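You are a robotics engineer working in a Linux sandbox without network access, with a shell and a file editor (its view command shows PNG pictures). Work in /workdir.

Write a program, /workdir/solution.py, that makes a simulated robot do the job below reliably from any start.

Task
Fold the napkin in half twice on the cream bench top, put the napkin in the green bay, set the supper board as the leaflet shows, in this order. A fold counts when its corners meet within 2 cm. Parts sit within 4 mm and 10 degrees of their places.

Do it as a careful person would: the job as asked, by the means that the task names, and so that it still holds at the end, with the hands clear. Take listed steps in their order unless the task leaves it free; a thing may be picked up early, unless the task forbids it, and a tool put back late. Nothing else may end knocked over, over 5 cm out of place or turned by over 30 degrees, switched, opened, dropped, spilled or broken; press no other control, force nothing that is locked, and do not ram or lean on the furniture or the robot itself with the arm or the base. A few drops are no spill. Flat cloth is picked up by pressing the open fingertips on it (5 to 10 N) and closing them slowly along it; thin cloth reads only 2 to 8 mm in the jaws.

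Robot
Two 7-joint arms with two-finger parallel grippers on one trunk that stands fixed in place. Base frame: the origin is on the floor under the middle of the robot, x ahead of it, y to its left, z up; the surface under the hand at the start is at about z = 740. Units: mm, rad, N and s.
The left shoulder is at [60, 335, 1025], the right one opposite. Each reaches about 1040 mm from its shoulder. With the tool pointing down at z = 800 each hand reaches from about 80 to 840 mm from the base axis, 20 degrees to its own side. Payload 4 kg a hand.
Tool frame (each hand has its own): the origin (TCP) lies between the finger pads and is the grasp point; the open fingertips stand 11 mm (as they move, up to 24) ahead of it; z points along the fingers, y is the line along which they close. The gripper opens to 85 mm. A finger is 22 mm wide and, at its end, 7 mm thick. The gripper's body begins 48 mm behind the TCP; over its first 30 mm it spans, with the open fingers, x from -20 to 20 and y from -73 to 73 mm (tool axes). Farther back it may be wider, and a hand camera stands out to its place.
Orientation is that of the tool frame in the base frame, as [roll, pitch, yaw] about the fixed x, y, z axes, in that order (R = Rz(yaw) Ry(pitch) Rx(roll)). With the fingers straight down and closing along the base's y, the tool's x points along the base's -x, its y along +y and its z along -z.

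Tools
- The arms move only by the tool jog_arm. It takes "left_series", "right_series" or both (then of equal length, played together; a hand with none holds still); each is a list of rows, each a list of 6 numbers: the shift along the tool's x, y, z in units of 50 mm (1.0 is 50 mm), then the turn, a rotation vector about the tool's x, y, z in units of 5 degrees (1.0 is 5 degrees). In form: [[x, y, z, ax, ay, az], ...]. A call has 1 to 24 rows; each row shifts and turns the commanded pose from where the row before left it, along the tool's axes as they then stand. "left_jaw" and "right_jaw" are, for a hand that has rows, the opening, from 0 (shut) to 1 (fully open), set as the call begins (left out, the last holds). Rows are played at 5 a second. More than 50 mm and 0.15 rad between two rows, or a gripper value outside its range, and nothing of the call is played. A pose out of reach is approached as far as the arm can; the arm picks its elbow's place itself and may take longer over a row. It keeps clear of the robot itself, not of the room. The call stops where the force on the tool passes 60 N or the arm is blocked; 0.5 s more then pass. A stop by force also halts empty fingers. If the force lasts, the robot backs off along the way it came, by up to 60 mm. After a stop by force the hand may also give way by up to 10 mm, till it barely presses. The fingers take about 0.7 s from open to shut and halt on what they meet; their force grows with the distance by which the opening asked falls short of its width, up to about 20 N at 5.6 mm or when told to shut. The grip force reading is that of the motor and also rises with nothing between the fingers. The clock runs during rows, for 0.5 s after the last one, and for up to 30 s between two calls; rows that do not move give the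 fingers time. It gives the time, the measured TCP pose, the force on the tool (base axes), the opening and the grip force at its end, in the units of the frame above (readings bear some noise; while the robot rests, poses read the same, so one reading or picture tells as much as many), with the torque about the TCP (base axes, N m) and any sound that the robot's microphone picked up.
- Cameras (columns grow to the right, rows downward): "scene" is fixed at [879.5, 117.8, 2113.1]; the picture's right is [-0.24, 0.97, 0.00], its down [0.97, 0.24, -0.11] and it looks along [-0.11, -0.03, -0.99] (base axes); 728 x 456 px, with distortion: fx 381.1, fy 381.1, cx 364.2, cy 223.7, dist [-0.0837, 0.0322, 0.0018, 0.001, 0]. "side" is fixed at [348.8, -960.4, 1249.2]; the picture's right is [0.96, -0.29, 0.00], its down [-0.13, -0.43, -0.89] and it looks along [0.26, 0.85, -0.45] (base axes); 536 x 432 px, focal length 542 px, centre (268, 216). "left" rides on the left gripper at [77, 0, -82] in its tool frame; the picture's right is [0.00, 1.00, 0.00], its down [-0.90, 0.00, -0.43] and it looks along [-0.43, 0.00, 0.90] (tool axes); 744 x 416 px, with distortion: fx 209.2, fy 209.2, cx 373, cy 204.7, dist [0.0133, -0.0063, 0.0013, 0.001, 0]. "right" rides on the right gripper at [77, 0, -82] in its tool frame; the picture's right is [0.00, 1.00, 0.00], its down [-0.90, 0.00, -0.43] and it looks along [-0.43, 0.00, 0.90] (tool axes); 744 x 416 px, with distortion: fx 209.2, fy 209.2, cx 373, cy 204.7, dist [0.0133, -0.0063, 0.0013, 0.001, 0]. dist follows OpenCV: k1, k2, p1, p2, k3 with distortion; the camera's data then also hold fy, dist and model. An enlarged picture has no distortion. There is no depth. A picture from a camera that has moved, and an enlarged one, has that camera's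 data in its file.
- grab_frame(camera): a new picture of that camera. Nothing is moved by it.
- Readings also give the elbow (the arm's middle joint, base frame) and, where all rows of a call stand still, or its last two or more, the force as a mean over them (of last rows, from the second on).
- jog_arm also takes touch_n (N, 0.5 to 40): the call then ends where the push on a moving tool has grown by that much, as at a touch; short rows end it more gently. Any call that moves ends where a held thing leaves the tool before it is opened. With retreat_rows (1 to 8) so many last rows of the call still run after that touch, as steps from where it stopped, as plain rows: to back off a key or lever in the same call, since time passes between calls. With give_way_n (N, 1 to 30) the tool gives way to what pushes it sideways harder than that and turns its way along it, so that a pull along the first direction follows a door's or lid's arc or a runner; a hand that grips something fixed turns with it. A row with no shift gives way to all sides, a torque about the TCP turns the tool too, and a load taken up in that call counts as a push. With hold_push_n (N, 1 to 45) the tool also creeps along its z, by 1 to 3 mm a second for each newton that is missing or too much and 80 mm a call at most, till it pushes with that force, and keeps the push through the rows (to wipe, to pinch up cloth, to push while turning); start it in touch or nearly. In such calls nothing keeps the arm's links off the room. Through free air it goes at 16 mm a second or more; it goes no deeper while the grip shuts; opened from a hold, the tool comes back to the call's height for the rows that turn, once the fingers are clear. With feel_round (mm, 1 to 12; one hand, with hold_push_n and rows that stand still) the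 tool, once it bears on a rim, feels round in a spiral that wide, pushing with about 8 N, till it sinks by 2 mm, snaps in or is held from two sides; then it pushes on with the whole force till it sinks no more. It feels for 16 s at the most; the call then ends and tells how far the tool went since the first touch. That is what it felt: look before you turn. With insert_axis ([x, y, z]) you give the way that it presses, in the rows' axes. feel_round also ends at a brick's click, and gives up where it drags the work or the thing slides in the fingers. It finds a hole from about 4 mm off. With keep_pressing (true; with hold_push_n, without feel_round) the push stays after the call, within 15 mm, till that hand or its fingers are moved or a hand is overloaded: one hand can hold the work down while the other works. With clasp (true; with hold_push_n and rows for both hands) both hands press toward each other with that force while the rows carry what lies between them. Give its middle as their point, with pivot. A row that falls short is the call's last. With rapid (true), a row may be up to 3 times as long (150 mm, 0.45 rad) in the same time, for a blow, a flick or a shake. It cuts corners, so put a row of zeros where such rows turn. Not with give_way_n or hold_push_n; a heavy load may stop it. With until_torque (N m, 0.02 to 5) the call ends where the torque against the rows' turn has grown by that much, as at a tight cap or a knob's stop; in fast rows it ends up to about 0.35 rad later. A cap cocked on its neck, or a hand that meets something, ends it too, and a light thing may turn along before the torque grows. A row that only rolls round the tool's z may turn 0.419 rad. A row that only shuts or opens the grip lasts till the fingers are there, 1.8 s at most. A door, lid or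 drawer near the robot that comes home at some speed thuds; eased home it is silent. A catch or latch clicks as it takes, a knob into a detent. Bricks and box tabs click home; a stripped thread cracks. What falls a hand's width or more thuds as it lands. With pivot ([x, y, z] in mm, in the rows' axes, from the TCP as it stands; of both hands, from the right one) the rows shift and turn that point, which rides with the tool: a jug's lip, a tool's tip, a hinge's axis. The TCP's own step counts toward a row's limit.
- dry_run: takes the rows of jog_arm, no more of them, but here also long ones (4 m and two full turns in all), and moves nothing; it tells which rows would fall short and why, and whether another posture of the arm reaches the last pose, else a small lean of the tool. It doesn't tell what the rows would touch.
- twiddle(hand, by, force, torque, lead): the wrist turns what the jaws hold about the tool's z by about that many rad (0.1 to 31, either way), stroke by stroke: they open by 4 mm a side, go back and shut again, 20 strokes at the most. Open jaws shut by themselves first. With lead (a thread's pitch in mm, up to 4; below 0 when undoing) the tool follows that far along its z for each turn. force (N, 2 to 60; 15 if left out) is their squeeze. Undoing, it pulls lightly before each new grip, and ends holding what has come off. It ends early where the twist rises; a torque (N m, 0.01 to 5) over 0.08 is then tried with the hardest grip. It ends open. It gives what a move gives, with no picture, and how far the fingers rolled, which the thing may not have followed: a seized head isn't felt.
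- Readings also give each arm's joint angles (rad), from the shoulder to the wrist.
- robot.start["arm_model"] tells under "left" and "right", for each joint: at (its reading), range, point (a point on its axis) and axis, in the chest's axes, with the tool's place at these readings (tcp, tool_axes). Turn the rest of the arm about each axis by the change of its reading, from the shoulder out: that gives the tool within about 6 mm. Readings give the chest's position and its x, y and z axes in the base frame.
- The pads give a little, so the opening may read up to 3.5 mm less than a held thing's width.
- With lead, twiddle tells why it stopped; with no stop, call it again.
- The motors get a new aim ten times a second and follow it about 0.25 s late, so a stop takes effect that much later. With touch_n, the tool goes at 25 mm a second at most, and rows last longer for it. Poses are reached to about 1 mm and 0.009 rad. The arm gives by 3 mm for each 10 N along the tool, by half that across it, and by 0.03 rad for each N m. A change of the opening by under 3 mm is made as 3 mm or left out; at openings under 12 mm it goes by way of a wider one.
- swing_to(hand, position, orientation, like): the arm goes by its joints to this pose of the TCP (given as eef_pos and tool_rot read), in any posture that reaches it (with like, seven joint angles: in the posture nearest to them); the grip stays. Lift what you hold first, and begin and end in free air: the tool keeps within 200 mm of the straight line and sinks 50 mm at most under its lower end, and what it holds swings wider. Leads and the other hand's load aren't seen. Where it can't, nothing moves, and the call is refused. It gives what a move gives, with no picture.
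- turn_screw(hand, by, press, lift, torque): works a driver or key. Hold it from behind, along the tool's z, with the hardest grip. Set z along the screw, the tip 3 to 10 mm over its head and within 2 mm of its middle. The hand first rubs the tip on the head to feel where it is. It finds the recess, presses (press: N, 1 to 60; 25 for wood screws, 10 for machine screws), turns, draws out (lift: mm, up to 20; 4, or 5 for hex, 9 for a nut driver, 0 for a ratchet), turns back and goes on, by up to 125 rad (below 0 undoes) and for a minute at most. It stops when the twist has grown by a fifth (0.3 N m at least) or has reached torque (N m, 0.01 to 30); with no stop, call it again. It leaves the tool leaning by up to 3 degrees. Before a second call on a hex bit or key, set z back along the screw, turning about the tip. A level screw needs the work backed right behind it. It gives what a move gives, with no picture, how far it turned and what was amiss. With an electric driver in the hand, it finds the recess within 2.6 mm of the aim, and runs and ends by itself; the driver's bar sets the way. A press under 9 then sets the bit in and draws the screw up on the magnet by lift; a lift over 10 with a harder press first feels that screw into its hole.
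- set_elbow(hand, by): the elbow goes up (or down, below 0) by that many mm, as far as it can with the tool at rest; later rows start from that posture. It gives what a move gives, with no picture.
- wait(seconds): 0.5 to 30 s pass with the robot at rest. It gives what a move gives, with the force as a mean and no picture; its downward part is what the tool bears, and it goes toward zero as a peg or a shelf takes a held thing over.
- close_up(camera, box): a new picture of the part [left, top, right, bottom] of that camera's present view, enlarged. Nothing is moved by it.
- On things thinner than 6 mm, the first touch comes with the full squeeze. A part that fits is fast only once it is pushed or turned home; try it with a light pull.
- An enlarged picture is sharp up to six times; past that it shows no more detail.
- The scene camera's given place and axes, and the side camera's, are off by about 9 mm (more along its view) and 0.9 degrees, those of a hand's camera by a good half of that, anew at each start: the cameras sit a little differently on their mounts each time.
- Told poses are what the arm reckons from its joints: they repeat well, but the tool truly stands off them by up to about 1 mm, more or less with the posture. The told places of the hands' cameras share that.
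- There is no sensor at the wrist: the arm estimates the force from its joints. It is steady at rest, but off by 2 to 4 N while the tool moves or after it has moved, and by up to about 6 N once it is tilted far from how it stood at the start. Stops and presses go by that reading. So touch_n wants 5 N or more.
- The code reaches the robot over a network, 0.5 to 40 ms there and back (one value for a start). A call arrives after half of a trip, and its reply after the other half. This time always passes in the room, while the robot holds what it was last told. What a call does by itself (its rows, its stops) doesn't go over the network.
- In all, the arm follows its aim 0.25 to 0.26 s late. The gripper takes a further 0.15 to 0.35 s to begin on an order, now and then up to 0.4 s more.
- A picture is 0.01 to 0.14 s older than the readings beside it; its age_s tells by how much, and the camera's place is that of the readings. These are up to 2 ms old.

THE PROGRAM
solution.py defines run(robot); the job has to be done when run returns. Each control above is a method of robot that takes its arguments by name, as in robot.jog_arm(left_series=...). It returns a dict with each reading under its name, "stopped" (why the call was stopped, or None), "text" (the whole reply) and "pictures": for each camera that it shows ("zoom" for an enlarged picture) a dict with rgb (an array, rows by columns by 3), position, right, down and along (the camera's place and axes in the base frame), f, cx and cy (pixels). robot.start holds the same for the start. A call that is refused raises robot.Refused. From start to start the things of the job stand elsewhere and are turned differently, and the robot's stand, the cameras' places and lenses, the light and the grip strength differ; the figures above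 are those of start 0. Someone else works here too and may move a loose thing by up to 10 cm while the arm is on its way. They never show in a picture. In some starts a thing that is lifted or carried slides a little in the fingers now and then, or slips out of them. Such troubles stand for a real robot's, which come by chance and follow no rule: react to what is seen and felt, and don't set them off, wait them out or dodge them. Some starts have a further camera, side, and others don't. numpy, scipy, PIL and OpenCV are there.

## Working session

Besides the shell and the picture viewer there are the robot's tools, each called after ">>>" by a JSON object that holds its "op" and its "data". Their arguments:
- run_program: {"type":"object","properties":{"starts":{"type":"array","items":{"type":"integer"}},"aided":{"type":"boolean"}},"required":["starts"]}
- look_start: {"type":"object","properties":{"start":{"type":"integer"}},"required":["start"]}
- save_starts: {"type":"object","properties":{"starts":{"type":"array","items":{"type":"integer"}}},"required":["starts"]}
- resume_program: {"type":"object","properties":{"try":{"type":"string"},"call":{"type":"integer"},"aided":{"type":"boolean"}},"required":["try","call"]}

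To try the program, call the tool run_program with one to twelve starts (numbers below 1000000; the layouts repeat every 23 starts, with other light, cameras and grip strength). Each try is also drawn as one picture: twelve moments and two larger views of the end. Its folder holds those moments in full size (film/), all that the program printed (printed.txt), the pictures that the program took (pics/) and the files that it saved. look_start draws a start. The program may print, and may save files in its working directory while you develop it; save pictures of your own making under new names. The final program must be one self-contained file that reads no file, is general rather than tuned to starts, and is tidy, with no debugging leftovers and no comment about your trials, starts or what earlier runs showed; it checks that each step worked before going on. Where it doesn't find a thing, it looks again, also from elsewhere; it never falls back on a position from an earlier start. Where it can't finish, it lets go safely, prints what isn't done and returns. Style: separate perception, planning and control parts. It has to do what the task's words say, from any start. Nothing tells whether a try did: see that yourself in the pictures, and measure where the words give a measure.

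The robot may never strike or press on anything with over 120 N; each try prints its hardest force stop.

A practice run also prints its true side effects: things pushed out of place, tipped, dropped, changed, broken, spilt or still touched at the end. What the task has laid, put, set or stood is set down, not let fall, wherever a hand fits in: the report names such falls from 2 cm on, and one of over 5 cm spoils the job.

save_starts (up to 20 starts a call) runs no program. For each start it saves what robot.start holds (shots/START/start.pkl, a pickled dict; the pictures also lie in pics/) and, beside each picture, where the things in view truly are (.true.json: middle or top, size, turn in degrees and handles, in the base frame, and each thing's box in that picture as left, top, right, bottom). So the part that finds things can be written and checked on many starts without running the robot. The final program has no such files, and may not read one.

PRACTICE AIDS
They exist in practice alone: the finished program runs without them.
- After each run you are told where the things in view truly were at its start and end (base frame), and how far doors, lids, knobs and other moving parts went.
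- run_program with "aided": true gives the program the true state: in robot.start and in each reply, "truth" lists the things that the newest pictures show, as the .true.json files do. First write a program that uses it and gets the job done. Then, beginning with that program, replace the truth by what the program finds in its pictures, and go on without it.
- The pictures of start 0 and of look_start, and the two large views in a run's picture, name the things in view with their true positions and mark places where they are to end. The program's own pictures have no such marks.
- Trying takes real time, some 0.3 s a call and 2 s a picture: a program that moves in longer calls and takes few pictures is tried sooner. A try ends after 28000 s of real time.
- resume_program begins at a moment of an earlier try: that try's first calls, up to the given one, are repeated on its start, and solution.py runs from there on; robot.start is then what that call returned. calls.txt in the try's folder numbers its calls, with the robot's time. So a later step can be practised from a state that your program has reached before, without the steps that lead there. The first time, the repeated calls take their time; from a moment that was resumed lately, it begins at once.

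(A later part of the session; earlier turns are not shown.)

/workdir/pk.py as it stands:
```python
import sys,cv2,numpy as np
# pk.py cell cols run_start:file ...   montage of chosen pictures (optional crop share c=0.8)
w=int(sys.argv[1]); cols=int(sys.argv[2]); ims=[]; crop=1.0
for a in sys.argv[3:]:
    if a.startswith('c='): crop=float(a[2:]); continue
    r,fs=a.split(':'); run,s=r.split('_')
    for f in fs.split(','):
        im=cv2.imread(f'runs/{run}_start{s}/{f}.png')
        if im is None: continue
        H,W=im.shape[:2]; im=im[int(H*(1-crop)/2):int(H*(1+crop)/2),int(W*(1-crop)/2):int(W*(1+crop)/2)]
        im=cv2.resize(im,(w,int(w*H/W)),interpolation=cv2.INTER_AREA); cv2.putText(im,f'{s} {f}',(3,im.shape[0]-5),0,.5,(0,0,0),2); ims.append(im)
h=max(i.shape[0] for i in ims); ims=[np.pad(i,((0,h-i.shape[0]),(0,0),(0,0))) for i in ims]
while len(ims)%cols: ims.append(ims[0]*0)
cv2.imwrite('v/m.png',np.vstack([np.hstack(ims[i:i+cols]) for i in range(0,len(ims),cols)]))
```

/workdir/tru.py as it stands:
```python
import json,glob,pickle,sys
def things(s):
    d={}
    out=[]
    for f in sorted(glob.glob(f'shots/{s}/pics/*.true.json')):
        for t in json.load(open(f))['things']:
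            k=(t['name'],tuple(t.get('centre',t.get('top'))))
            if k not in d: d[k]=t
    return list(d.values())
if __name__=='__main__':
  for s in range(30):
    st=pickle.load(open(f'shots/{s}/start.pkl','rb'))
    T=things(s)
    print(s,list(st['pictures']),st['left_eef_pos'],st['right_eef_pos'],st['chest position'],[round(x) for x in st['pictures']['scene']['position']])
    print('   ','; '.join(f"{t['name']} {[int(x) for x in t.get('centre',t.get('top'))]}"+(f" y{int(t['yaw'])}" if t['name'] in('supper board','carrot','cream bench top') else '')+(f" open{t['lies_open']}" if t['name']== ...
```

```bash
cd /workdir && python3 lg.py 089
```

```text
0 pull sl1 sl2 h[2,0]<-18,-12/-22,-13> W2.1/1.6<-22,5/-25,6> TA@90 L[2,1] 
    F1@111[2,1,2]=1/7 sl1 TU@118 h[1,3]<-19,-18/-20,-18> W2.3/2.1<-24,5/-29,7> TA@133 L[6,4] 
    F2@155[1,1]=9 del:l0.26 sl1 dia(1,0,0) W3.2<-42,12/-42,12/-38,9/-44,11> BAY [-0.1 -6.1] 3 -10 3 =9 DO@190
1 pull MISS sl1 sl1 sl2 h[1,0]<-18,-19/-20,-12> W1.6/2.1<-27,5/-25,5> TA@106 L[4,1] 
    F1@127[3,4,2]=9/5 sl1 TU@134 h[5,7]<-17,-13/-22,-9> W2.1/2.1<-22,11/-24,13> TA@149 L[3,22] L[3,19] L[3,21] h[2,2]<> sl1 h[2,2]<> sl1 h[2,0]<> sl1 h[1,1]<4,1/1,2> sl1 h[1,1]<-7,0/-10,2> !the napkin: again the second fold could not  pull pull sl1 sl1 sl2 h[12,10]<-33,-7/-33,-6/-16,-18/-16,-17> W3.9/2.3<-19,14/-31,17/-23,2/-32,8> TA@303 !the dev time limit
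3 pull sl2 sl2 h[0,0]<-19,-15/-11,-15> W2.0/1.7<-24,5/-22,-2> TA@96 L[11,1] sl2 h[11,0]<-21,-15/-26,-9> W8.4/1.7<-28,5/-27,8> TA@142 L[7,1] sl2 h[7,1]<-19,-13/-17,-13> W2.0/1.7<-25,6/-22,5> TA@190 L[12,1] sl2 h[12,1]<-19,-17/-24,-10> W2.0/1.7<-26,6/-27,7> TA@236 L[11,2] sl2 h[12,1]<-18,-10/-15,-12> !the dev time limit
5 pull MISS sl1 sl1 sl1 sl2 h[2,0]<-17,-19/-20,-12> W1.6/1.6<-27,5/-25,5> TA@113 L[3,3] 
    F1@134[2,1,4]=7/8 sl1 TU@141 h[5,2]<-16,-10/-14,-8> W2.3/2.0<-23,7/-20,6> TA@156 L[3,2] 
    F2@181[2,1]=8 del:r0.2 sl1 dia(1,-1,0) W2.9<-42,12/-19,6/-34,12/-39,12> BAY [-4. -1.9] 1 -12 3 =19 DO@216
7 pull sl2 sl2 h[2,0]<-19,-13/-25,-8> !not taken [array([  1. ,   6. , 174.3]), arr !not taken [array([  1.3,   5.5, 173.4]), arr !not taken [array([  0.8,   5.9, 172.6]), arr !not taken [array([  3.3,   3.5, 180.4]), arr !not taken [array([  1.7,   6.7, 174. ]), arr !not taken [array([  0.5,   6.8, 171.6]), arr !the first fold could not be made to meet
11 pull sl1 sl2 sl2 h[2,1]<-19,-11/-23,-18> W1.7/1.7<-24,6/-30,4> TA@106 L[2,1] 
    F1@129[3,1,3]=1/2 sl1 TU@136 h[1,2]<-24,-8/-24,-6> sl1 h[1,2]<-21,-18/-23,-14> W2.0/2.0<-29,6/-29,7> TA@160 L[3,3] 
    F2@182[2,1]=9 del:r0.24 sl1 dia(0,-3,0) W3.1<-45,13/-44,13/-37,10/-38,11> BAY [-6.4 -1.7] 1 -12 1 =6 DO@218
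13 pull !STOP 48 row 2 (left hand): the held thing le MISS sl1 sl2 h[1,8]<-13,-24> sl1 sl2 h[2,24]<-16,-20> W1.6/1.3<-26,6> TA@127 L[2,3] sl2 h[2,0]<-23,-17/-15,-21> W1.6/1.6<-29,7/-26,10> TA@175 L[2,21] L[2,24] L[1,24] sl2 h[1,1]<-11,-24> sl2 h[0,1]<-16,-18> sl1 sl1 sl2 h[1,5]<-15,-21> !the dev time limit
18 pull MISS sl2 sl2 sl2 h[1,1]<-16,-21/-12,-23> W1.6/1.6<-27,5/-27,6> TA@123 L[3,3] 
    F1@144[3,0,3]=4/3 sl1 TU@151 h[1,4]<-15,-20/-21,-14> W2.8/2.0<-7,1/-28,11> TA@166 L[3,3] 
    F2@189[1,1]=16 del:r0.21 sl1 dia(0,1,0) W3.2<-42,13/-41,13/-25,7/-42,12> BAY [-4.9 -1.4] 2 -12 2 =11 DO@225
19 pull MISS sl1 sl1 sl2 sl2 h[3,1]<-20,-29/-17,-1> sl2 h[3,1]<-20,-28/-18,-1> sl2 h[3,1]<-19,-29/-19,-2> sl2 h[3,1]<-20,-29/-19,-2> sl2 h[3,0]<-20,-29/-20,-4> sl2 h[2,1]<-20,-28/-19,-3> sl2 h[3,0]<-20,-28/-20,-3> sl2 h[2,1]<-20,-29/-19,-3> sl2 h[3,1]<-19,-29/-19,-3> sl2 h[3,0]<-20,-27/-19,-3> sl2 h[3,1]<-20,-27/-19,-3> sl2 !the dev time limit
20 pull sl1 sl1 sl2 h[1,1]<-19,-14/-21,-14> W1.8/1.8<-21,11/-26,6> TA@103 L[2,1] 
    F1@124[1,3,3]=4/5 sl1 TU@131 h[2,3]<-19,-21/-21,-15> W5.9/2.1<-33,11/-33,14> TA@146 L[3,3] 
    F2@167[1,2]=12 del:l0.31 sl1 dia(1,0,0) W2.8<-45,13/-42,13/-37,10/-42,12> !the bay is out of reach
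```

```bash
cd /workdir && grep -v "^CAL" runs/089_start7/log.txt | sed -n '14,40p' | cut -c1-260; echo; tail -16 runs/089_start20/log.txt | cut -c1-260; echo; grep -n "hem \|slide" runs/089_start19/log.txt | head -14 | cut -c1-260
```

```text
  slide {'left': [[127, 247], [25, 196]], 'right': [[114, 0], [25, -58]]}
   press -0.24999999999999997 [(array([1.1, 1.8, 1.4]), [-2.1, -0.8, 6.5], 7), (array([0.7, 0.4, 1.5]), [0.1, 0.6, 6.6], 0)]
o03 t165 n82 0.83 CUT box 282 300 | -166,246,0 -369,155,-12 -372,464,-7 -59,466,0 
  hem [[-25.0, 220.0], [-25.0, -82.0]] [2. 0.] [[183,7,1],[-19,-86,-13],[-25,223,-8],[288,228,1]]
   over right [0.59, 1.0, -1.07, 1.88, 1.97, 1.66, -0.79]
   over left [-1.63, 1.34, -1.57, 2.5, 2.32, 0.47, 0.35]
   not taken [array([  1. ,   6. , 174.3]), array([ -3.2,  -1.1, 165. ])]
  station 157.0 69.0 [0.8, 0.6, 0.5, 0.5, 0.4, 0.5, 0.8, 1.3, 1.8, 2.5, 3.5]
o04 t194 n92 0.88 CUT box 297 309 | -166,246,0 -369,155,-12 -372,464,-7 -59,466,0 
o05 t197 n97 0.88 CUT box 299 308 | -166,246,0 -369,155,-12 -372,464,-7 -59,466,0 
o06 t204 n102 0.87  box 298 300 | -166,246,0 -369,155,-12 -372,464,-7 -59,466,0 
  hems ([[-20.0, 222.0], [-17.0, -78.0]], (0.0, 0.0))
   over right [0.58, 1.0, -1.07, 1.88, 1.97, 1.65, -0.79]
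   over left [-1.63, 1.33, -1.58, 2.5, 2.31, 0.46, 0.35]
   not taken [array([  1.3,   5.5, 173.4]), array([ -1.9,  -0.8, 164.7])]
  station 157.0 69.0 [0.8, 0.6, 0.5, 0.5, 0.4, 0.5, 0.8, 1.3, 1.8, 2.5, 3.5]
o07 t231 n112 0.88 CUT box 298 309 | -166,246,0 -369,155,-12 -372,464,-7 -59,466,0 
o08 t235 n117 0.88 CUT box 298 308 | -166,246,0 -369,155,-12 -372,464,-7 -59,466,0 
o09 t241 n120 0.87  box 298 300 | -166,246,0 -369,155,-12 -372,464,-7 -59,466,0 
  hems ([[-20.0, 222.0], [-17.0, -78.0]], (0.0, 0.0))
   over right [0.58, 1.0, -1.07, 1.88, 1.97, 1.66, -0.8]
   over left [-1.64, 1.34, -1.57, 2.5, 2.33, 0.46, 0.34]
   not taken [array([  0.8,   5.9, 172.6]), array([ -4. ,  -0.6, 164.1])]
  station 157.0 69.0 [0.8, 0.6, 0.5, 0.5, 0.4, 0.5, 0.8, 1.3, 1.8, 2.5, 3.5]
o10 t273 n130 0.88 CUT box 298 308 | -166,246,0 -369,155,-12 -372,464,-7 -59,466,0 
o11 t280 n135 0.86  box 296 300 | -166,246,0 -369,155,-12 -372,464,-7 -59,466,0 
  hems ([[-20.0, 221.0], [-15.0, -79.0]], (0.0, 0.0))

   down [[48,-58,31],[46,-57,34],[43,-54,2],[42,-48,2]]
   at (-50, 130, 0.7) [(1, 15.7), (1, 16.1)]
o07 t325 n167 0.23  box 150 151 | -321,201,8 -318,198,9 -311,199,1 -313,205,2 10:4 20:12 21:11 30:11 31:11 32:6
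FOLD2 167 [1. 2.] [[30,-51,8],[33,-54,9],[40,-53,1],[39,-47,2]]
  delivery left 0.31 crowd 0.0 -0.2 0.25 81.0 -45 [0.8, 0.8, 0.8, 0.8, 0.8, 0.9, 0.9, 0.9]
  slide {'left': [[114, -130], [68, 81]]}
   press 1.7 [(array([ 0.3,  0. , -5. ]), [0.6, 0.3, 5.5], 0)]
o08 t341 n177 0.23  box 149 150 | -395,328,-7 -392,329,-5 -385,335,-13 -389,338,-14 10:4 20:14 21:13 30:14 31:13 32:5
  diamond 177 1 0 0 [[-45,75,-7],[-42,77,-5],[-34,83,-13],[-38,86,-14]]
   over left [-2.53, 0.53, 0.06, 2.32, -1.01, 1.25, -1.93]
   shut [(2.8, array([0.6, 0.3, 2.3]), [3.4, -0.7, 4.7])] s06  z 13 13 10 12 10:4 20:11 21:8 30:11 31:9 32:6 [[-45,74,13],[-42,77,13],[-37,82,10],[-42,85,12]]
   over bay 2.8 50 s07  z 293 290 285 290 10:5 20:12 21:8 30:11 31:8 32:6 [[140,0,281],[144,2,278],[145,8,273],[142,10,278]]
   refused left it found no way there; nothing moved
   over bay 2.8 48 s08  z 293 290 285 290 10:5 20:13 21:8 30:12 31:9 32:7 [[142,-1,281],[146,1,278],[148,7,273],[144,10,278]]
   refused left it found no way there; nothing moved
the bay is out of reach

13:  slide {'right': [[274, 17], [126, -67]]}
17:  slide {'left': [[130, -63], [75, -121]]}
21:  slide {'left': [[232, 84], [87, 150]], 'right': [[86, -131], [43, -112]]}
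25:  slide {'left': [[89, 142], [27, 167]], 'right': [[39, -108], [27, -95]]}
28:  hem [[-17.0, 192.0], [-38.0, -113.0]] [3. 1.] [[148,-88,1],[-20,-115,-29],[-17,196,-1],[297,163,1]]
29:  slide {'left': [[29, 164], [27, 167]], 'right': [[12, -91], [27, -95]]}
33:  hem [[-19.0, 192.0], [-37.0, -114.0]] [3. 1.] [[148,-88,1],[-20,-115,-28],[-18,196,-1],[297,163,1]]
34:  slide {'left': [[28, 164], [27, 167]], 'right': [[12, -92], [27, -95]]}
37:  hem [[-19.0, 192.0], [-37.0, -114.0]] [3. 1.] [[148,-88,1],[-19,-115,-29],[-19,196,-2],[297,165,1]]
38:  slide {'left': [[27, 165], [27, 167]], 'right': [[13, -92], [27, -95]]}
41:  hem [[-19.0, 193.0], [-37.0, -114.0]] [3. 1.] [[148,-88,1],[-20,-115,-29],[-19,196,-2],[297,165,1]]
44:  slide {'left': [[28, 165], [27, 168]], 'right': [[12, -92], [27, -96]]}
47:  hem [[-21.0, 193.0], [-37.0, -114.0]] [3. 0.] [[149,-87,1],[-20,-115,-29],[-20,196,-4],[295,167,1]]
48:  slide {'left': [[25, 165], [27, 168]], 'right': [[12, -92], [27, -95]]}
```

```bash
cd /workdir && grep "hem \|lower\|shut\|^o[0-9]\|down" runs/089_start3/log.txt | cut -c1-230 | head -40; grep -n "" runs/089_start7/calls.txt | sed -n '78,90p' | cut -c1-250
```

```text
o00 t66 n41 0.35  box 185 188 | -183,296,0 -116,254,0 -181,171,0 -332,322,0 10:79
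o01 t98 n56 0.56  box 260 272 | -89,343,0 -187,300,0 -97,510,0 186,421,0 
o02 t131 n70 0.75  box 271 301 | -120,298,0 -296,247,0 -255,474,0 52,491,0 
o03 t164 n84 0.76 CUT box 276 278 | -151,283,0 -373,203,-14 -364,436,-14 -72,504,0 
  hem [[-28.0, 241.0], [-25.0, -29.0]] [0. 0.] [[203,47,1],[-19,-34,-15],[-11,199,-15],[280,270,1]]
   shut [(2.0, array([ 0. , -0.5, -0.3]), [0.1, -0.2, 3.5]), (1.7, array([ 0.3, -0.4,  0.4]), [0.8, 1.1, 0.4])] s00  z 1 5 -2 1  [[203,47,1],[-24,-33,5],[-22,198,-2],[280,270,1]]
   lower [[13.0, 247.0], [18.0, -29.0]] [11.  1.] s02  z 1 84 78 12  [[13,-34,1],[83,-34,84],[89,199,78],[8,227,12]]
   down [[13,-34,1],[160,-33,27],[164,199,21],[8,227,12]]
o04 t236 n116 0.49  box 168 281 | -340,204,0 -195,207,21 -203,437,23 -344,465,11 
o05 t265 n130 0.45  box 154 283 | -375,199,-14 -234,201,20 -238,431,23 -378,460,-8 
  hem [[-22.0, 244.0], [-24.0, -35.0]] [11.  0.] [[-21,-38,-15],[120,-35,21],[115,195,24],[-26,223,-9]]
   shut [(8.4, array([-0.3,  0.8, -0.7]), [-2.5, 1.1, 0.5]), (1.7, array([-0.6,  0.7,  0.2]), [0.6, -0.8, -0.6])] s03  z 5 22 24 8  [[-28,-35,5],[116,-32,22],[106,198,24],[-27,222,8]]
   lower [[5.0, 236.0], [6.0, -33.0]] [7. 1.] s05  z 87 1 1 88  [[81,-37,87],[4,-40,1],[5,214,1],[81,222,88]]
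   down [[157,-36,29],[4,-40,1],[5,214,1],[154,221,30]]
o06 t328 n162 0.49  box 171 279 | -187,200,31 -350,197,0 -349,450,0 -217,452,25 
o07 t361 n178 0.48  box 163 283 | -214,205,31 -373,201,-12 -369,458,-12 -240,458,25 
  hem [[-25.0, 246.0], [-24.0, -32.0]] [7. 1.] [[140,-31,32],[-19,-36,-13],[-17,221,-13],[112,222,26]]
   shut [(2.0, array([ 0.2, -0.8,  2. ]), [0.4, -0.4, 3.5]), (1.7, array([-0. , -0.3,  1.2]), [2.1, 1.3, 1.8])] s06  z 32 6 5 26  [[138,-31,32],[-25,-35,6],[-22,219,5],[111,222,26]]
   lower [[15.0, 250.0], [13.0, -27.0]] [12.  1.] s08  z 1 85 83 4  [[7,-32,1],[82,-34,85],[86,222,83],[9,230,4]]
   down [[7,-32,1],[158,-34,28],[160,221,24],[9,230,4]]
o08 t426 n210 0.52  box 178 284 | -347,205,0 -169,205,32 -192,457,11 -344,467,3 
o09 t454 n224 0.49  box 166 285 | -373,198,-16 -199,200,32 -226,451,12 -376,459,-9 
  hem [[-21.0, 243.0], [-23.0, -38.0]] [12.  1.] [[-19,-39,-17],[155,-36,33],[127,215,13],[-24,222,-10]]
   shut [(2.0, array([-0.1,  0.2,  1.6]), [0.0, 0.6, 3.5]), (1.7, array([0.2, 0.4, 0.8]), [1.5, 0.9, 1.0])] s09  z 6 33 13 7  [[-26,-37,6],[154,-36,33],[127,215,13],[-27,221,7]]
   lower [[-1.0, 244.0], [-3.0, -30.0]] [11.  2.] s11  z 86 1 1 88  [[79,-36,86],[-5,-37,1],[-2,222,1],[80,222,88]]
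   down [[157,-37,28],[-5,-37,1],[-2,222,1],[156,223,30]]
o10 t517 n256 0.53  box 182 282 | -199,200,20 -358,198,0 -357,456,0 -204,459,24 
o11 t550 n272 0.52  box 177 286 | -217,198,18 -372,197,-9 -367,458,-11 -212,457,23 
  hem [[-22.0, 244.0], [-21.0, -36.0]] [12.  1.] [[137,-38,19],[-18,-40,-10],[-15,221,-12],[140,221,24]]
78:78 156.1 s jog_arm
79:79 161.1 s jog_arm
80:80 163.9 s jog_arm
81:81 165.4 s jog_arm
82:82 165.5 s close_up
83:83 172.1 s swing_to
84:84 179.4 s swing_to
85:85 181.1 s jog_arm
86:86 185.0 s jog_arm
87:87 191.0 s jog_arm
88:88 191.8 s jog_arm
89:89 192.5 s jog_arm
90:90 193.2 s jog_arm
```

```bash
cd /workdir && python3 pk.py 330 5 089_3:o01,o02,o03,o04,o05,s01,s02,s04,s05,o07 089_13:o01,o02,o03,o04,o05 && grep "hem \|lower\|shut\|^o[0-9]\|down" runs/089_start13/log.txt | cut -c1-200 | head -32
```

```text
o00 t64 n41 0.35  box 195 213 | -151,227,1 -95,199,15 -155,87,1 -283,288,1 10:64
o01 t108 n64 0.60  box 248 285 | -89,343,1 -118,343,13 -73,597,0 173,454,3 10:31
o02 t124 n73 0.73  box 270 289 | -150,239,1 -240,230,9 -229,486,1 68,403,1 
o03 t154 n87 0.77 CUT box 254 299 | -159,235,1 -327,211,3 -357,471,-24 -61,470,1 
  hem [[-30.0, 290.0], [-28.0, -10.0]] [1. 8.] [[188,59,1],[21,33,3],[-13,291,-24],[283,296,1]]
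o04 t156 n90 0.84  box 285 300 | -159,235,1 -327,211,3 -357,471,-24 -61,470,1 
o05 t171 n99 0.89  box 300 306 | -160,233,1 -319,226,5 -329,492,1 -16,444,1 
o06 t202 n115 0.82 CUT box 268 305 | -159,232,1 -324,224,2 -360,486,-20 -54,482,1 
  hem [[-26.0, 305.0], [-25.0, 16.0]] [ 2. 24.] [[189,56,1],[24,46,2],[-16,306,-20],[290,308,1]]
   shut [(1.6, array([ 0.4, -0.4,  1.3]), [2.7, -1.6, 3.6]), (1.3, array([-0. , -0.2,  1. ]), [-2.5, -2.2, 3.5])] s00  z 1 1 6 1  [[189,56,1],[28,46,1],[-26,306,6],[290,308,1]]
   lower [[14.0, 321.0], [-0.0, 16.0]] [2. 3.] s02  z 1 46 85 4  [[-6,10,1],[116,51,46],[83,308,85],[11,322,4]]
   down [[-6,10,1],[177,47,4],[158,307,27],[11,322,4]]
o07 t269 n147 0.62  box 198 306 | -354,190,1 -173,221,6 -120,474,8 -332,500,4 
o08 t301 n163 0.63  box 200 307 | -371,187,-17 -194,227,7 -131,478,6 -358,500,-21 
  hem [[-23.0, 318.0], [-25.0, 9.0]] [2. 0.] [[-23,7,-17],[154,51,7],[213,303,6],[-15,320,-21]]
   shut [(1.6, array([ 0.4, -0.6,  2.3]), [2.3, -0.9, 5.2]), (1.6, array([-0.6, -0. ,  0.7]), [-1.4, -2.3, 3.1])] s03  z 7 7 6 10  [[-29,9,7],[154,51,7],[212,304,6],[-26,315,10]]
   lower [[3.0, 316.0], [19.0, 39.0]] [ 2. 21.] s05  z 87 1 1 85  [[80,11,87],[52,55,1],[3,317,1],[82,314,85]]
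   lower [[10.0, 314.0], [31.0, 44.0]] [ 2. 24.] s07  z 88 1 1 85  [[82,10,88],[65,53,1],[10,315,1],[81,316,85]]
   lower [[4.0, 317.0], [21.0, 46.0]] [ 1. 24.] s09  z 87 1 1 85  [[81,10,87],[54,55,1],[3,317,1],[81,317,85]]
   down [[157,10,29],[54,55,1],[4,317,1],[157,317,27]]
o09 t416 n216 0.64  box 204 310 | -129,183,1 -294,233,1 -340,496,1 -131,496,1 
o10 t445 n230 0.57  box 180 310 | -168,161,1 -337,214,4 -355,481,-24 -164,471,1 
  hem [[-28.0, 299.0], [-38.0, -11.0]] [1. 1.] [[181,-15,1],[11,36,4],[-11,301,-24],[180,295,1]]
o11 t474 n244 0.58  box 180 311 | -172,177,1 -331,234,2 -359,498,-18 -160,490,1 
  hem [[-26.0, 318.0], [-32.0, 7.0]] [0. 1.] [[176,1,1],[17,56,2],[-16,318,-18],[184,314,1]]
o12 t476 n247 0.58  box 180 311 | -172,177,1 -331,234,2 -359,498,-18 -160,490,1 
o13 t492 n256 0.63  box 202 312 | -177,188,1 -325,272,2 -315,540,1 -110,494,1 
o14 t505 n265 0.63  box 203 311 | -185,186,1 -315,294,1 -258,556,1 -64,474,1 
o15 t536 n279 0.59  box 188 310 | -160,173,1 -325,222,2 -359,486,-21 -161,485,1 
  hem [[-27.0, 305.0], [-25.0, -0.0]] [1. 5.] [[188,-3,1],[23,44,2],[-15,306,-21],[183,309,1]]
```

View /workdir/v/m.png

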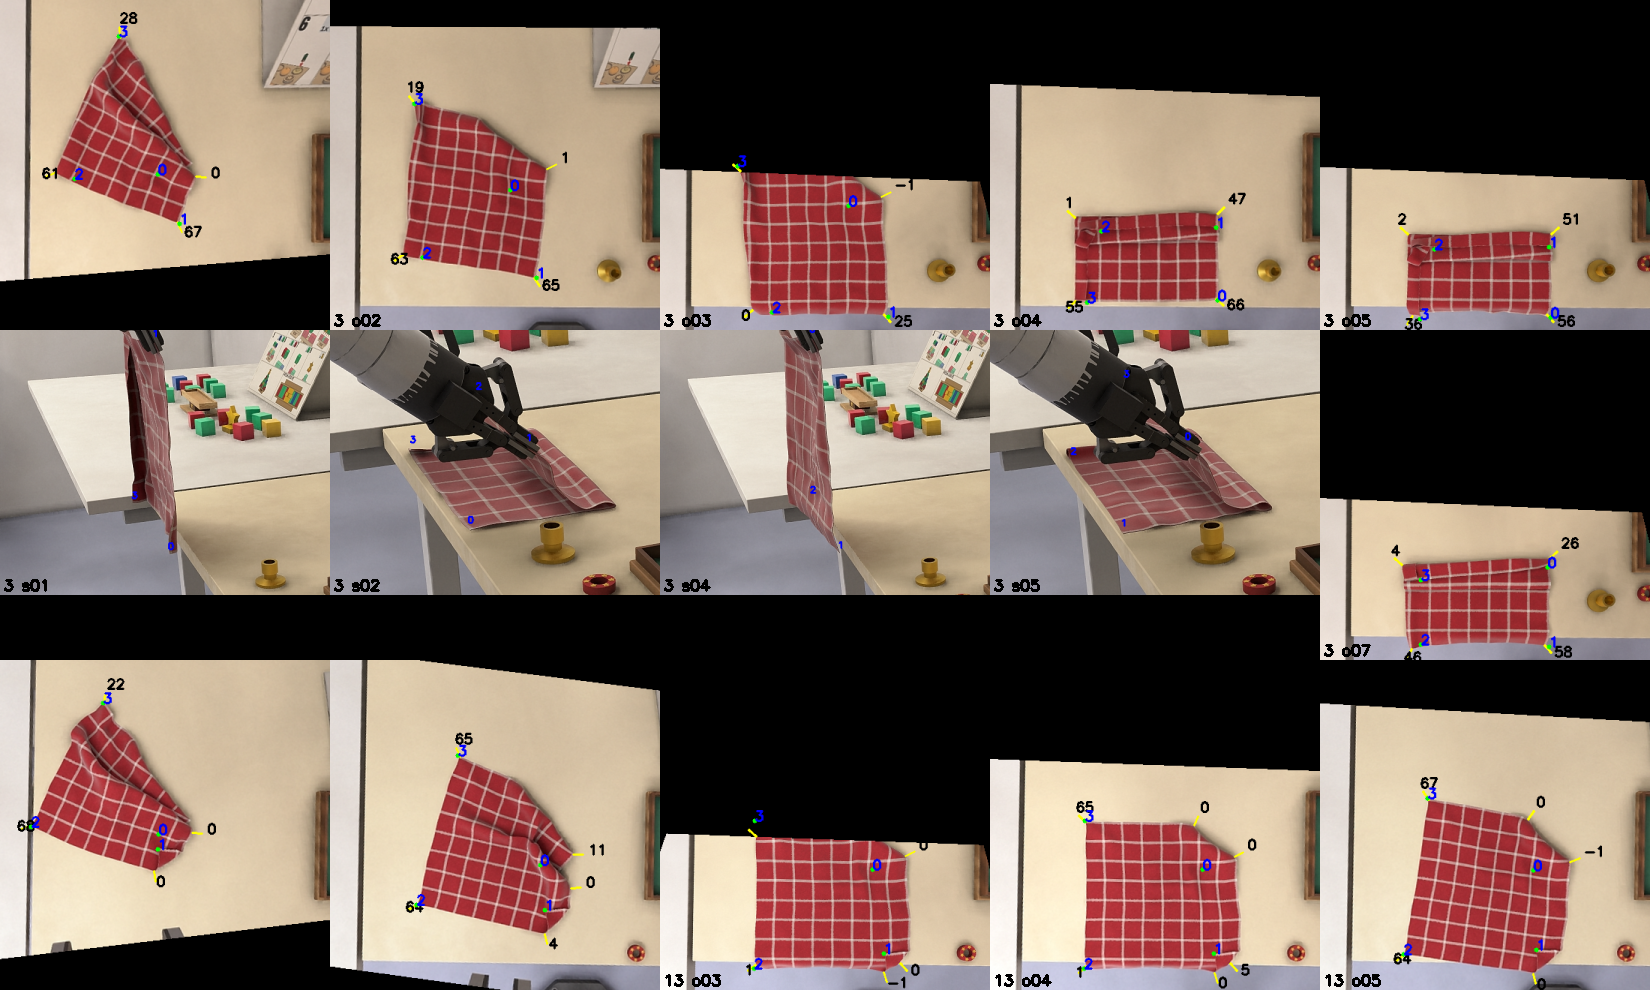

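```bash
cd /workdir && python3 pk.py 480 3 089_13:s00,s04,s05,s06,o07,o09,o10,o13,o15
```

```text
(no output)
```

View /workdir/v/m.png

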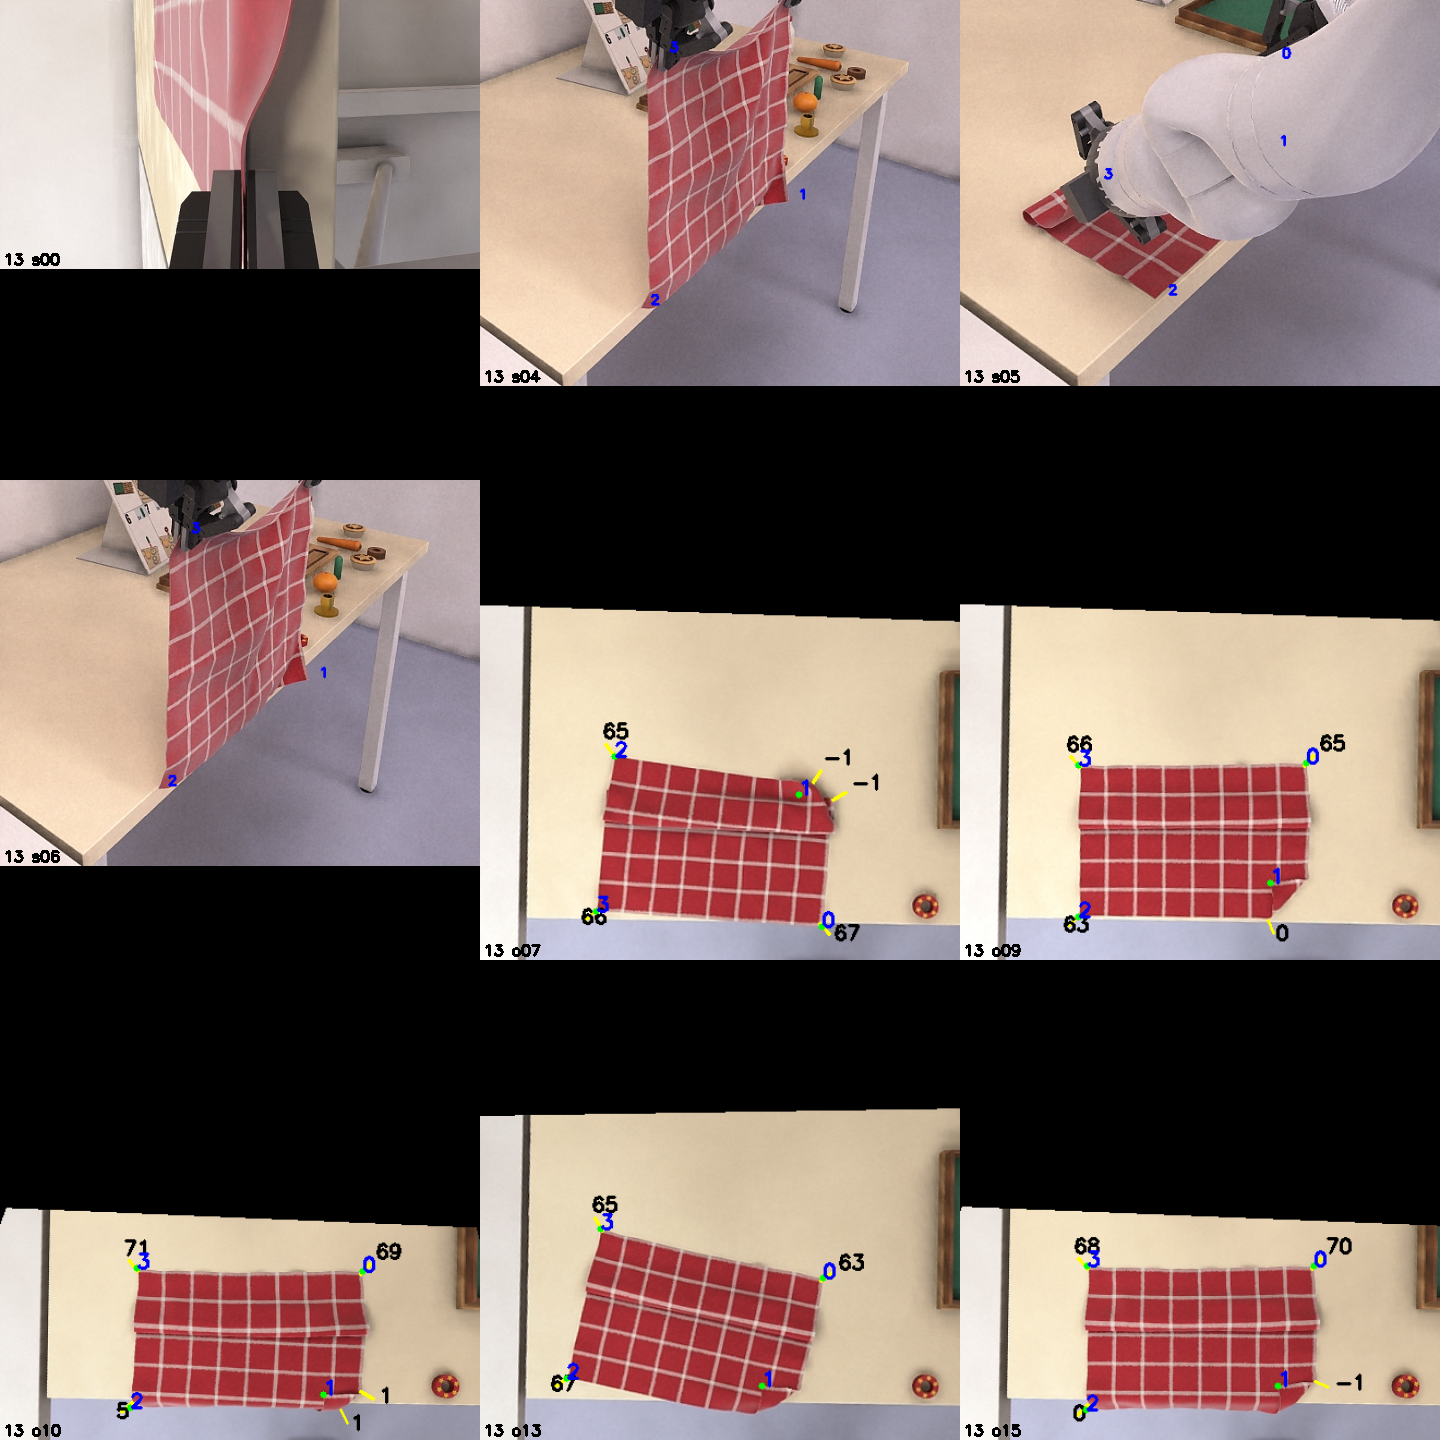

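```bash
cd /workdir && sed -n '24,36p' runs/089_start19/log.txt | cut -c1-230; echo; sed -n '/TURNED/,/again/p' runs/089_start1/log.txt | grep -v "   at " | cut -c1-230; python3 pk.py 400 4 089_1:o06,s03,s04,s05,s06,s09,o07,o08,o09,o10,o11 089_19:o06
```

```text
  hems ([[47.0, 177.0], [-10.0, -123.0]], (0.0, 0.0))
  slide {'left': [[89, 142], [27, 167]], 'right': [[39, -108], [27, -95]]}
   press -0.1 [(array([ 1.6, -0.8,  2.5]), [0.2, 2.7, 5.0], 16), (array([-0.1, -0.3,  1.6]), [-1.6, 1.2, 6.4], 0)]
o05 t208 n117 0.83  box 293 302 | -204,181,1 -372,151,-29 -375,462,-1 -60,435,1 
  hem [[-17.0, 192.0], [-38.0, -113.0]] [3. 1.] [[148,-88,1],[-20,-115,-29],[-17,196,-1],[297,163,1]]
  slide {'left': [[29, 164], [27, 167]], 'right': [[12, -91], [27, -95]]}
   press -0.75 [(array([ 0.5, -0.2,  2.4]), [0.6, 1.3, 4.9], 6), (array([0.2, 0.1, 1.7]), [-1.1, 1.4, 6.2], 0)]
   twisted left [0.76, 0.26, 1.88, 1.73, -0.33, 1.31, 0.41] [-0.93, 0.01, -0.18, 1.69, 0.0, 1.24, 0.0]
o06 t244 n132 0.83  box 293 302 | -204,181,1 -372,151,-28 -376,462,-1 -61,436,1 
  hem [[-19.0, 192.0], [-37.0, -114.0]] [3. 1.] [[148,-88,1],[-20,-115,-28],[-18,196,-1],[297,163,1]]
  slide {'left': [[28, 164], [27, 167]], 'right': [[12, -92], [27, -95]]}
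   press -1.05 [(array([ 0.8, -0.6,  2. ]), [-0.3, 1.4, 5.4], 6), (array([-0.1, -0.1,  1.8]), [-1.9, -0.2, 6.2], 0)]
o07 t271 n146 0.83  box 292 303 | -204,181,1 -371,152,-29 -377,463,-2 -61,437,1 

TURNED 134
o06 t256 n137 0.38 CUT box 151 241 | -365,261,-13 -370,253,-9 -64,259,7 -66,264,10 10:10 32:7
  hem [[-20.0, 3.0], [-20.0, -146.0]] [5. 7.] [[-17,7,-13],[-22,-1,-9],[284,9,7],[283,15,10]]
   over right [0.65, 1.1, -1.0, 1.42, 1.16, 0.1, 0.72]
   over left [-1.54, 0.72, 0.86, 2.28, -0.73, 1.7, -2.05]
   shut [(2.1, array([1.2, 0.7, 2.8]), [-1.0, 0.5, 9.9]), (2.1, array([2.1, 1.3, 5.4]), [1.8, 2.2, 4.5])] s03  z 11 13 7 11 10:8 32:7 [[-22,6,11],[-24,-2,13],[283,6,7],[281,12,11]]
TAKEN 149
   hang s04  z 336 338 23 24 10:7 32:11 [[-46,3,336],[-46,-4,338],[-39,4,23],[-50,8,24]]
   lower [[35.0, -16.0], [46.0, -157.0]] [ 3. 22.] s05  z 83 85 1 1 10:9 32:3 [[77,5,83],[75,-3,85],[37,-14,1],[35,-12,1]]
   hang s06  z 338 340 25 25 10:7 32:13 [[-48,6,338],[-48,-2,340],[-39,-2,25],[-52,-2,25]]
   lower [[40.0, -16.0], [49.0, -155.0]] [ 3. 19.] s07  z 84 86 1 2 10:7 32:3 [[77,6,84],[76,-1,86],[41,-12,1],[39,-13,2]]
   hang s08  z 337 339 24 25 10:8 32:13 [[-48,7,337],[-48,-1,339],[-39,-4,24],[-53,-4,25]]
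   lower [[42.0, -15.0], [50.0, -156.0]] [ 3. 21.] s09  z 84 86 1 2 10:9 32:2 [[78,7,84],[77,-2,86],[43,-10,1],[41,-12,2]]
   down [[155,7,28],[154,-1,30],[43,-10,1],[41,-12,2]]
o07 t353 n188 0.25  box 152 154 | -224,260,15 -209,256,20 -318,244,1 -320,243,2 10:16 32:2
  hem [[30.0, -13.0], [35.0, -163.0]] [2. 2.] [[125,8,15],[139,4,20],[31,-9,1],[29,-10,2]]
  slide {'left': [[117, -85], [64, -72]]}
   press 1.7 [(array([ 1.1,  0.5, -0.7]), [-1.0, -2.6, 5.2], 0)]
o08 t364 n197 0.25  box 152 156 | -225,260,15 -216,259,17 -323,246,1 -325,245,2 10:9 32:2
  hem [[25.0, -12.0], [28.0, -162.0]] [2. 2.] [[123,8,15],[133,8,17],[26,-7,1],[24,-8,2]]
  slide {'left': [[111, -85], [64, -72]]}
   press 1.5 [(array([ 0.7,  0.5, -0.8]), [1.5, -0.6, 4.3], 0)]
o09 t375 n206 0.25  box 152 156 | -227,262,16 -227,262,17 -325,273,1 -329,272,2 10:1 32:4
  hem [[21.0, 16.0], [-25.0, -128.0]] [2. 0.] [[121,10,16],[121,10,17],[23,20,1],[19,19,2]]
  slide {'left': [[79, -82], [64, -72]]}
   press 3.2 [(array([ 1.5,  0.6, -1.1]), [0.0, 0.7, 4.9], 0)]
o10 t385 n215 0.25  box 151 156 | -252,276,13 -254,276,16 -344,274,1 -347,274,2 10:4 32:3
  hem [[1.0, 17.0], [-27.0, -131.0]] [1. 1.] [[97,24,13],[94,24,16],[4,20,1],[1,20,2]]
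  slide {'left': [[71, -73], [64, -72]]}
   press 3.0 [(array([ 1.2,  0.1, -1.3]), [-0.5, -3.0, 5.6], 0)]
o11 t396 n224 0.25  box 151 155 | -264,279,13 -268,280,15 -356,270,0 -358,268,2 10:4 32:4
  hem [[-8.0, 13.0], [-26.0, -136.0]] [1. 1.] [[84,27,13],[80,27,15],[-7,16,0],[-10,15,2]]
the napkin: again the second fold could not be made to meet
```

View /workdir/v/m.png

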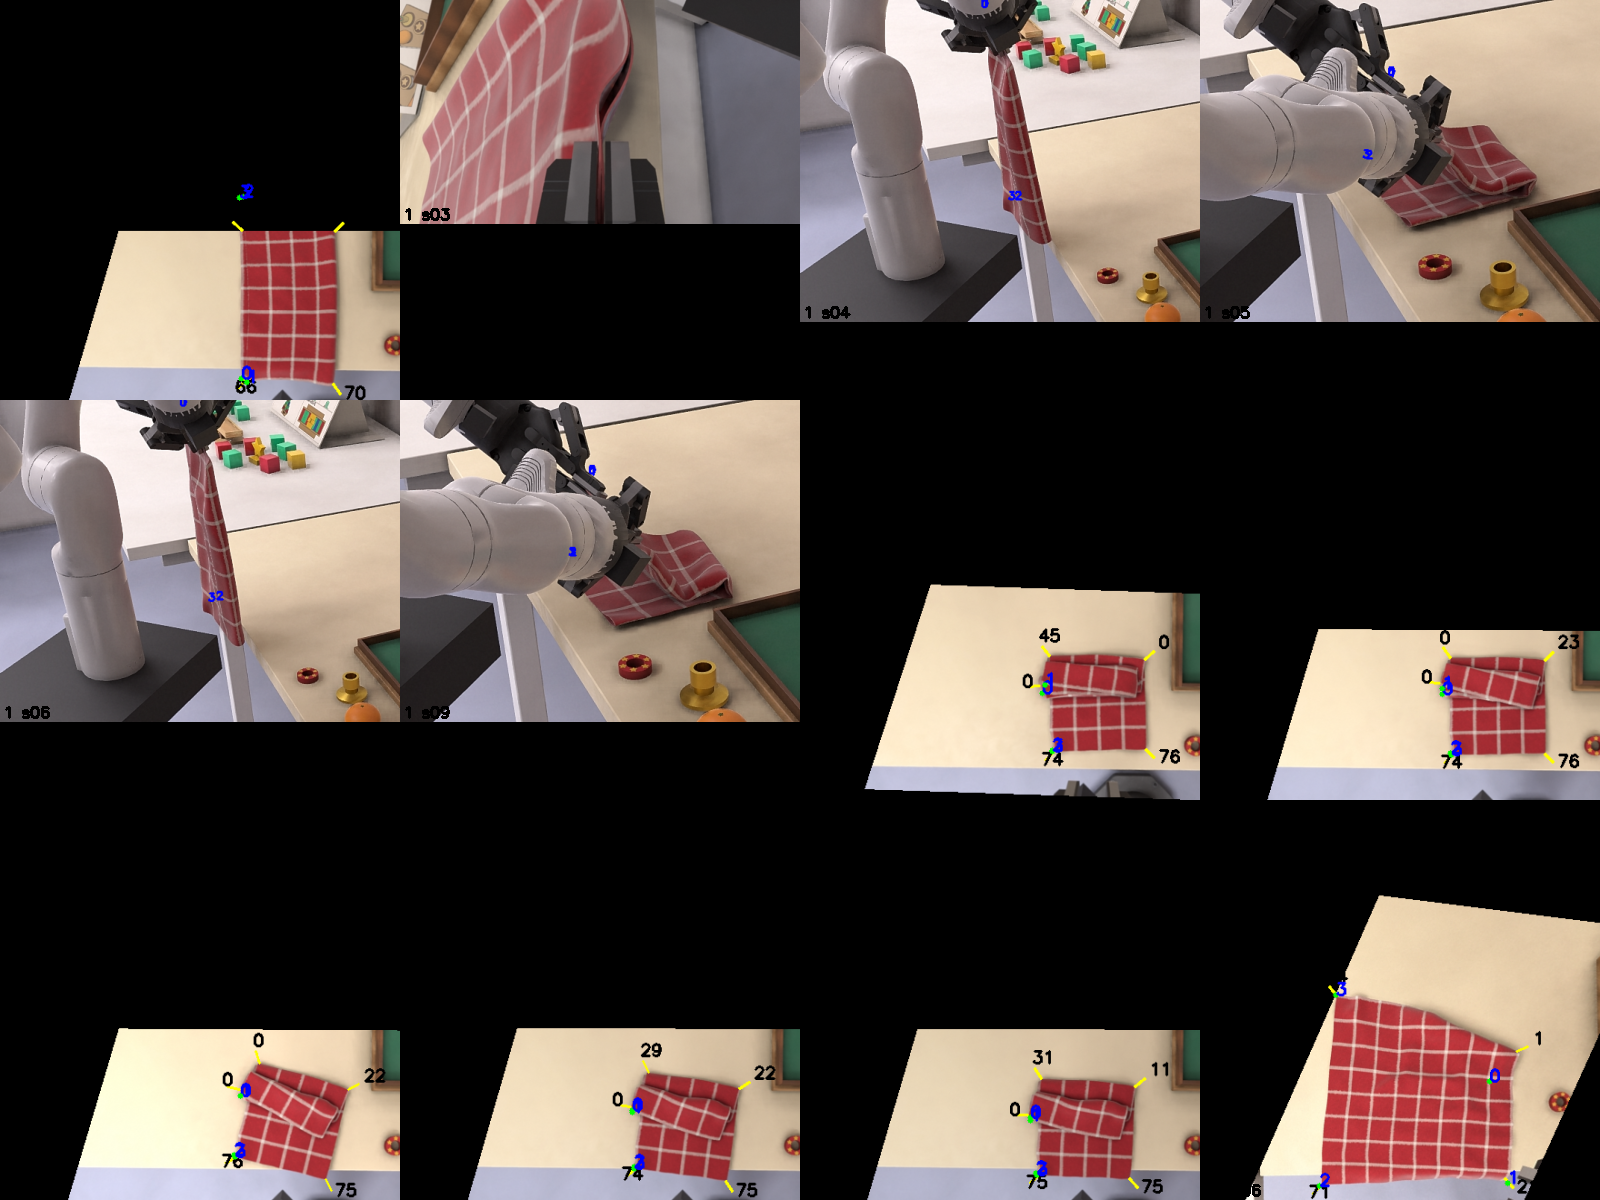

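```bash
cd /workdir && ls runs/089_start1/pics | awk -F_ '$1>150 && $1<163' | grep png | tr '\n' ' '; cat t30.py | head -30; cat mont.py | head -20
```

```text
154_zoom.png # offline: looks of a run (o-lines) -> (line, View, true corners)
import sys,re,os,glob,json,pickle
os.chdir('/workdir'); src=''.join(open(f).read() for f in sorted(glob.glob('src/[1-4]*.py')))
def DBG(*a): pass
exec(compile(src,'src','exec'))
from tru import things
def pic(path):
    j=json.load(open(path.replace('.png','.json'))); j['rgb']=cv2.imread(path)[:,:,::-1].copy(); return j
def looks(d):
    L=open(f'runs/{d}/log.txt').read().split('\n'); s=int(d.split('start')[1])
    b=[t for t in things(s%23) if t['name']=='cream bench top'][0] if s>29 else [t for t in things(s) if t['name']=='cream bench top'][0]
    bench=Pose.level(b['top'],np.radians(b['yaw']+90))
    cal=eval([l for l in L if l.startswith('CAL')][0].split('] = ')[1])
    calls=open(f'runs/{d}/calls.txt').read().split('\n')
    zs=[int(c.split()[0].rstrip(':.')) for c in calls if 'close_up' in c]; cams=['right' if s%23 in (5,19) else 'left']*len(zs)
    F=sorted(glob.glob(f'runs/{d}/pics/*_zoom.png')); assert len(F)==len(zs),(len(F),len(zs))
    out=[];stage=0
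    for l in L:
        w=l.split()
        if w and w[0] in('SPREAD','FOLD1','FOLD2','DONE'): stage={'SPREAD':1,'FOLD1':2,'FOLD2':3,'DONE':4}[w[0]]
        if re.match(r'[og]\d\d ',l):
            n=int([x for x in w if re.match(r'n\d+$',x)][0][1:]); i=min(range(len(zs)),key=lambda i:abs(zs[i]-n))
            C=bench.out(np.array([[float(x) for x in t.split(',')] for t in l.split('|')[1].split()[:4]])) if '|' in l and l.split('|')[1].strip() else None
            out.append(dict(name=w[0],line=l,stage=stage,C=C,view=(lambda i=i:View(pic(F[i]),np.array(cal[cams[i]][0]),cal[cams[i]][1])),bench=bench,cam=cams[i]))
    return out
def ortho(v,fr,half,step):
    pts=grid(fr,half,half,step)[::-1,::-1]
    return np.nan_to_num(np.dstack([v.sample(v.rgb[...,k],pts) for k in (2,1,0)])).astype(np.uint8).copy()
def tile(ims,cols,path='v/m.png'):
    ims=list(ims)
import sys,glob,cv2,numpy as np,os
# mont.py [run dir|-] cols cellw cellh pattern...
d=sys.argv[1]
if d=='-': d=sorted(glob.glob('runs/*'))[-1]
cols,w,h=map(int,sys.argv[2:5])
fs=[]
for p in sys.argv[5:] or ['pics/*.png']:
    fs+=sorted(glob.glob(os.path.join(d,p)))
fs=[f for f in fs if '/000_' not in f]
ims=[]
for f in fs:
    im=cv2.imread(f); k=min(w/im.shape[1],h/im.shape[0]); im=cv2.resize(im,None,fx=k,fy=k,interpolation=cv2.INTER_AREA)
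    c=np.zeros((h,w,3),np.uint8); c[:im.shape[0],:im.shape[1]]=im[:h,:w]
    cv2.putText(c,os.path.basename(f)[:-4],(4,14),0,.5,(0,255,255),1); ims.append(c)
while len(ims)%cols: ims.append(ims[0]*0)
cv2.imwrite('v/m.png',np.vstack([np.hstack(ims[i:i+cols]) for i in range(0,len(ims),cols)])); print(d,len(fs))
```

```bash
cd /workdir && sed -n '150,162p' runs/089_start1/calls.txt; ls runs/089_start1/pics | grep zoom.png | tr '\n' ' '; grep -n close_up runs/089_start1/calls.txt | awk '{print $1}' | cut -d: -f1 | cat -n | awk '$2>148 && $2<175' | tr '\n' ';'
```

```text
150 292.1 s jog_arm
151 293.0 s jog_arm
152 293.0 s close_up
153 298.5 s jog_arm
154 299.3 s jog_arm
155 300.2 s jog_arm
156 300.2 s close_up
157 300.2 s close_up
158 300.3 s close_up
159 304.9 s jog_arm
160 305.9 s jog_arm
161 305.9 s close_up
162 311.3 s jog_arm
005_zoom.png 008_zoom.png 012_zoom.png 015_zoom.png 019_zoom.png 024_zoom.png 027_zoom.png 031_zoom.png 034_zoom.png 038_zoom.png 040_zoom.png 044_zoom.png 047_zoom.png 076_zoom.png 087_zoom.png 098_zoom.png 115_zoom.png 130_zoom.png 133_zoom.png 138_zoom.png 139_zoom.png 140_zoom.png 154_zoom.png 166_zoom.png 179_zoom.png 183_zoom.png 187_zoom.png 188_zoom.png 189_zoom.png 192_zoom.png 197_zoom.png 198_zoom.png 199_zoom.png 202_zoom.png 206_zoom.png 207_zoom.png 208_zoom.png 222_zoom.png 231_zoom.png 241_zoom.png 250_zoom.png 260_zoom.png 262_zoom.png 265_zoom.png 282_zoom.png 298_zoom.png 307_zoom.png 317_zoom.png 332_zoom.png 345_zoom.png 348_zoom.png     25	149;    26	152;    27	156;    28	157;    29	158;    30	161;    31	165;    32	166;    33	167;    34	170;    35	174;
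```

```bash
cd /workdir && python3 mont.py runs/089_start1 2 744 417 pics/187_zoom.png pics/188_zoom.png pics/138_zoom.png pics/139_zoom.png
```

```text
runs/089_start1 4
```

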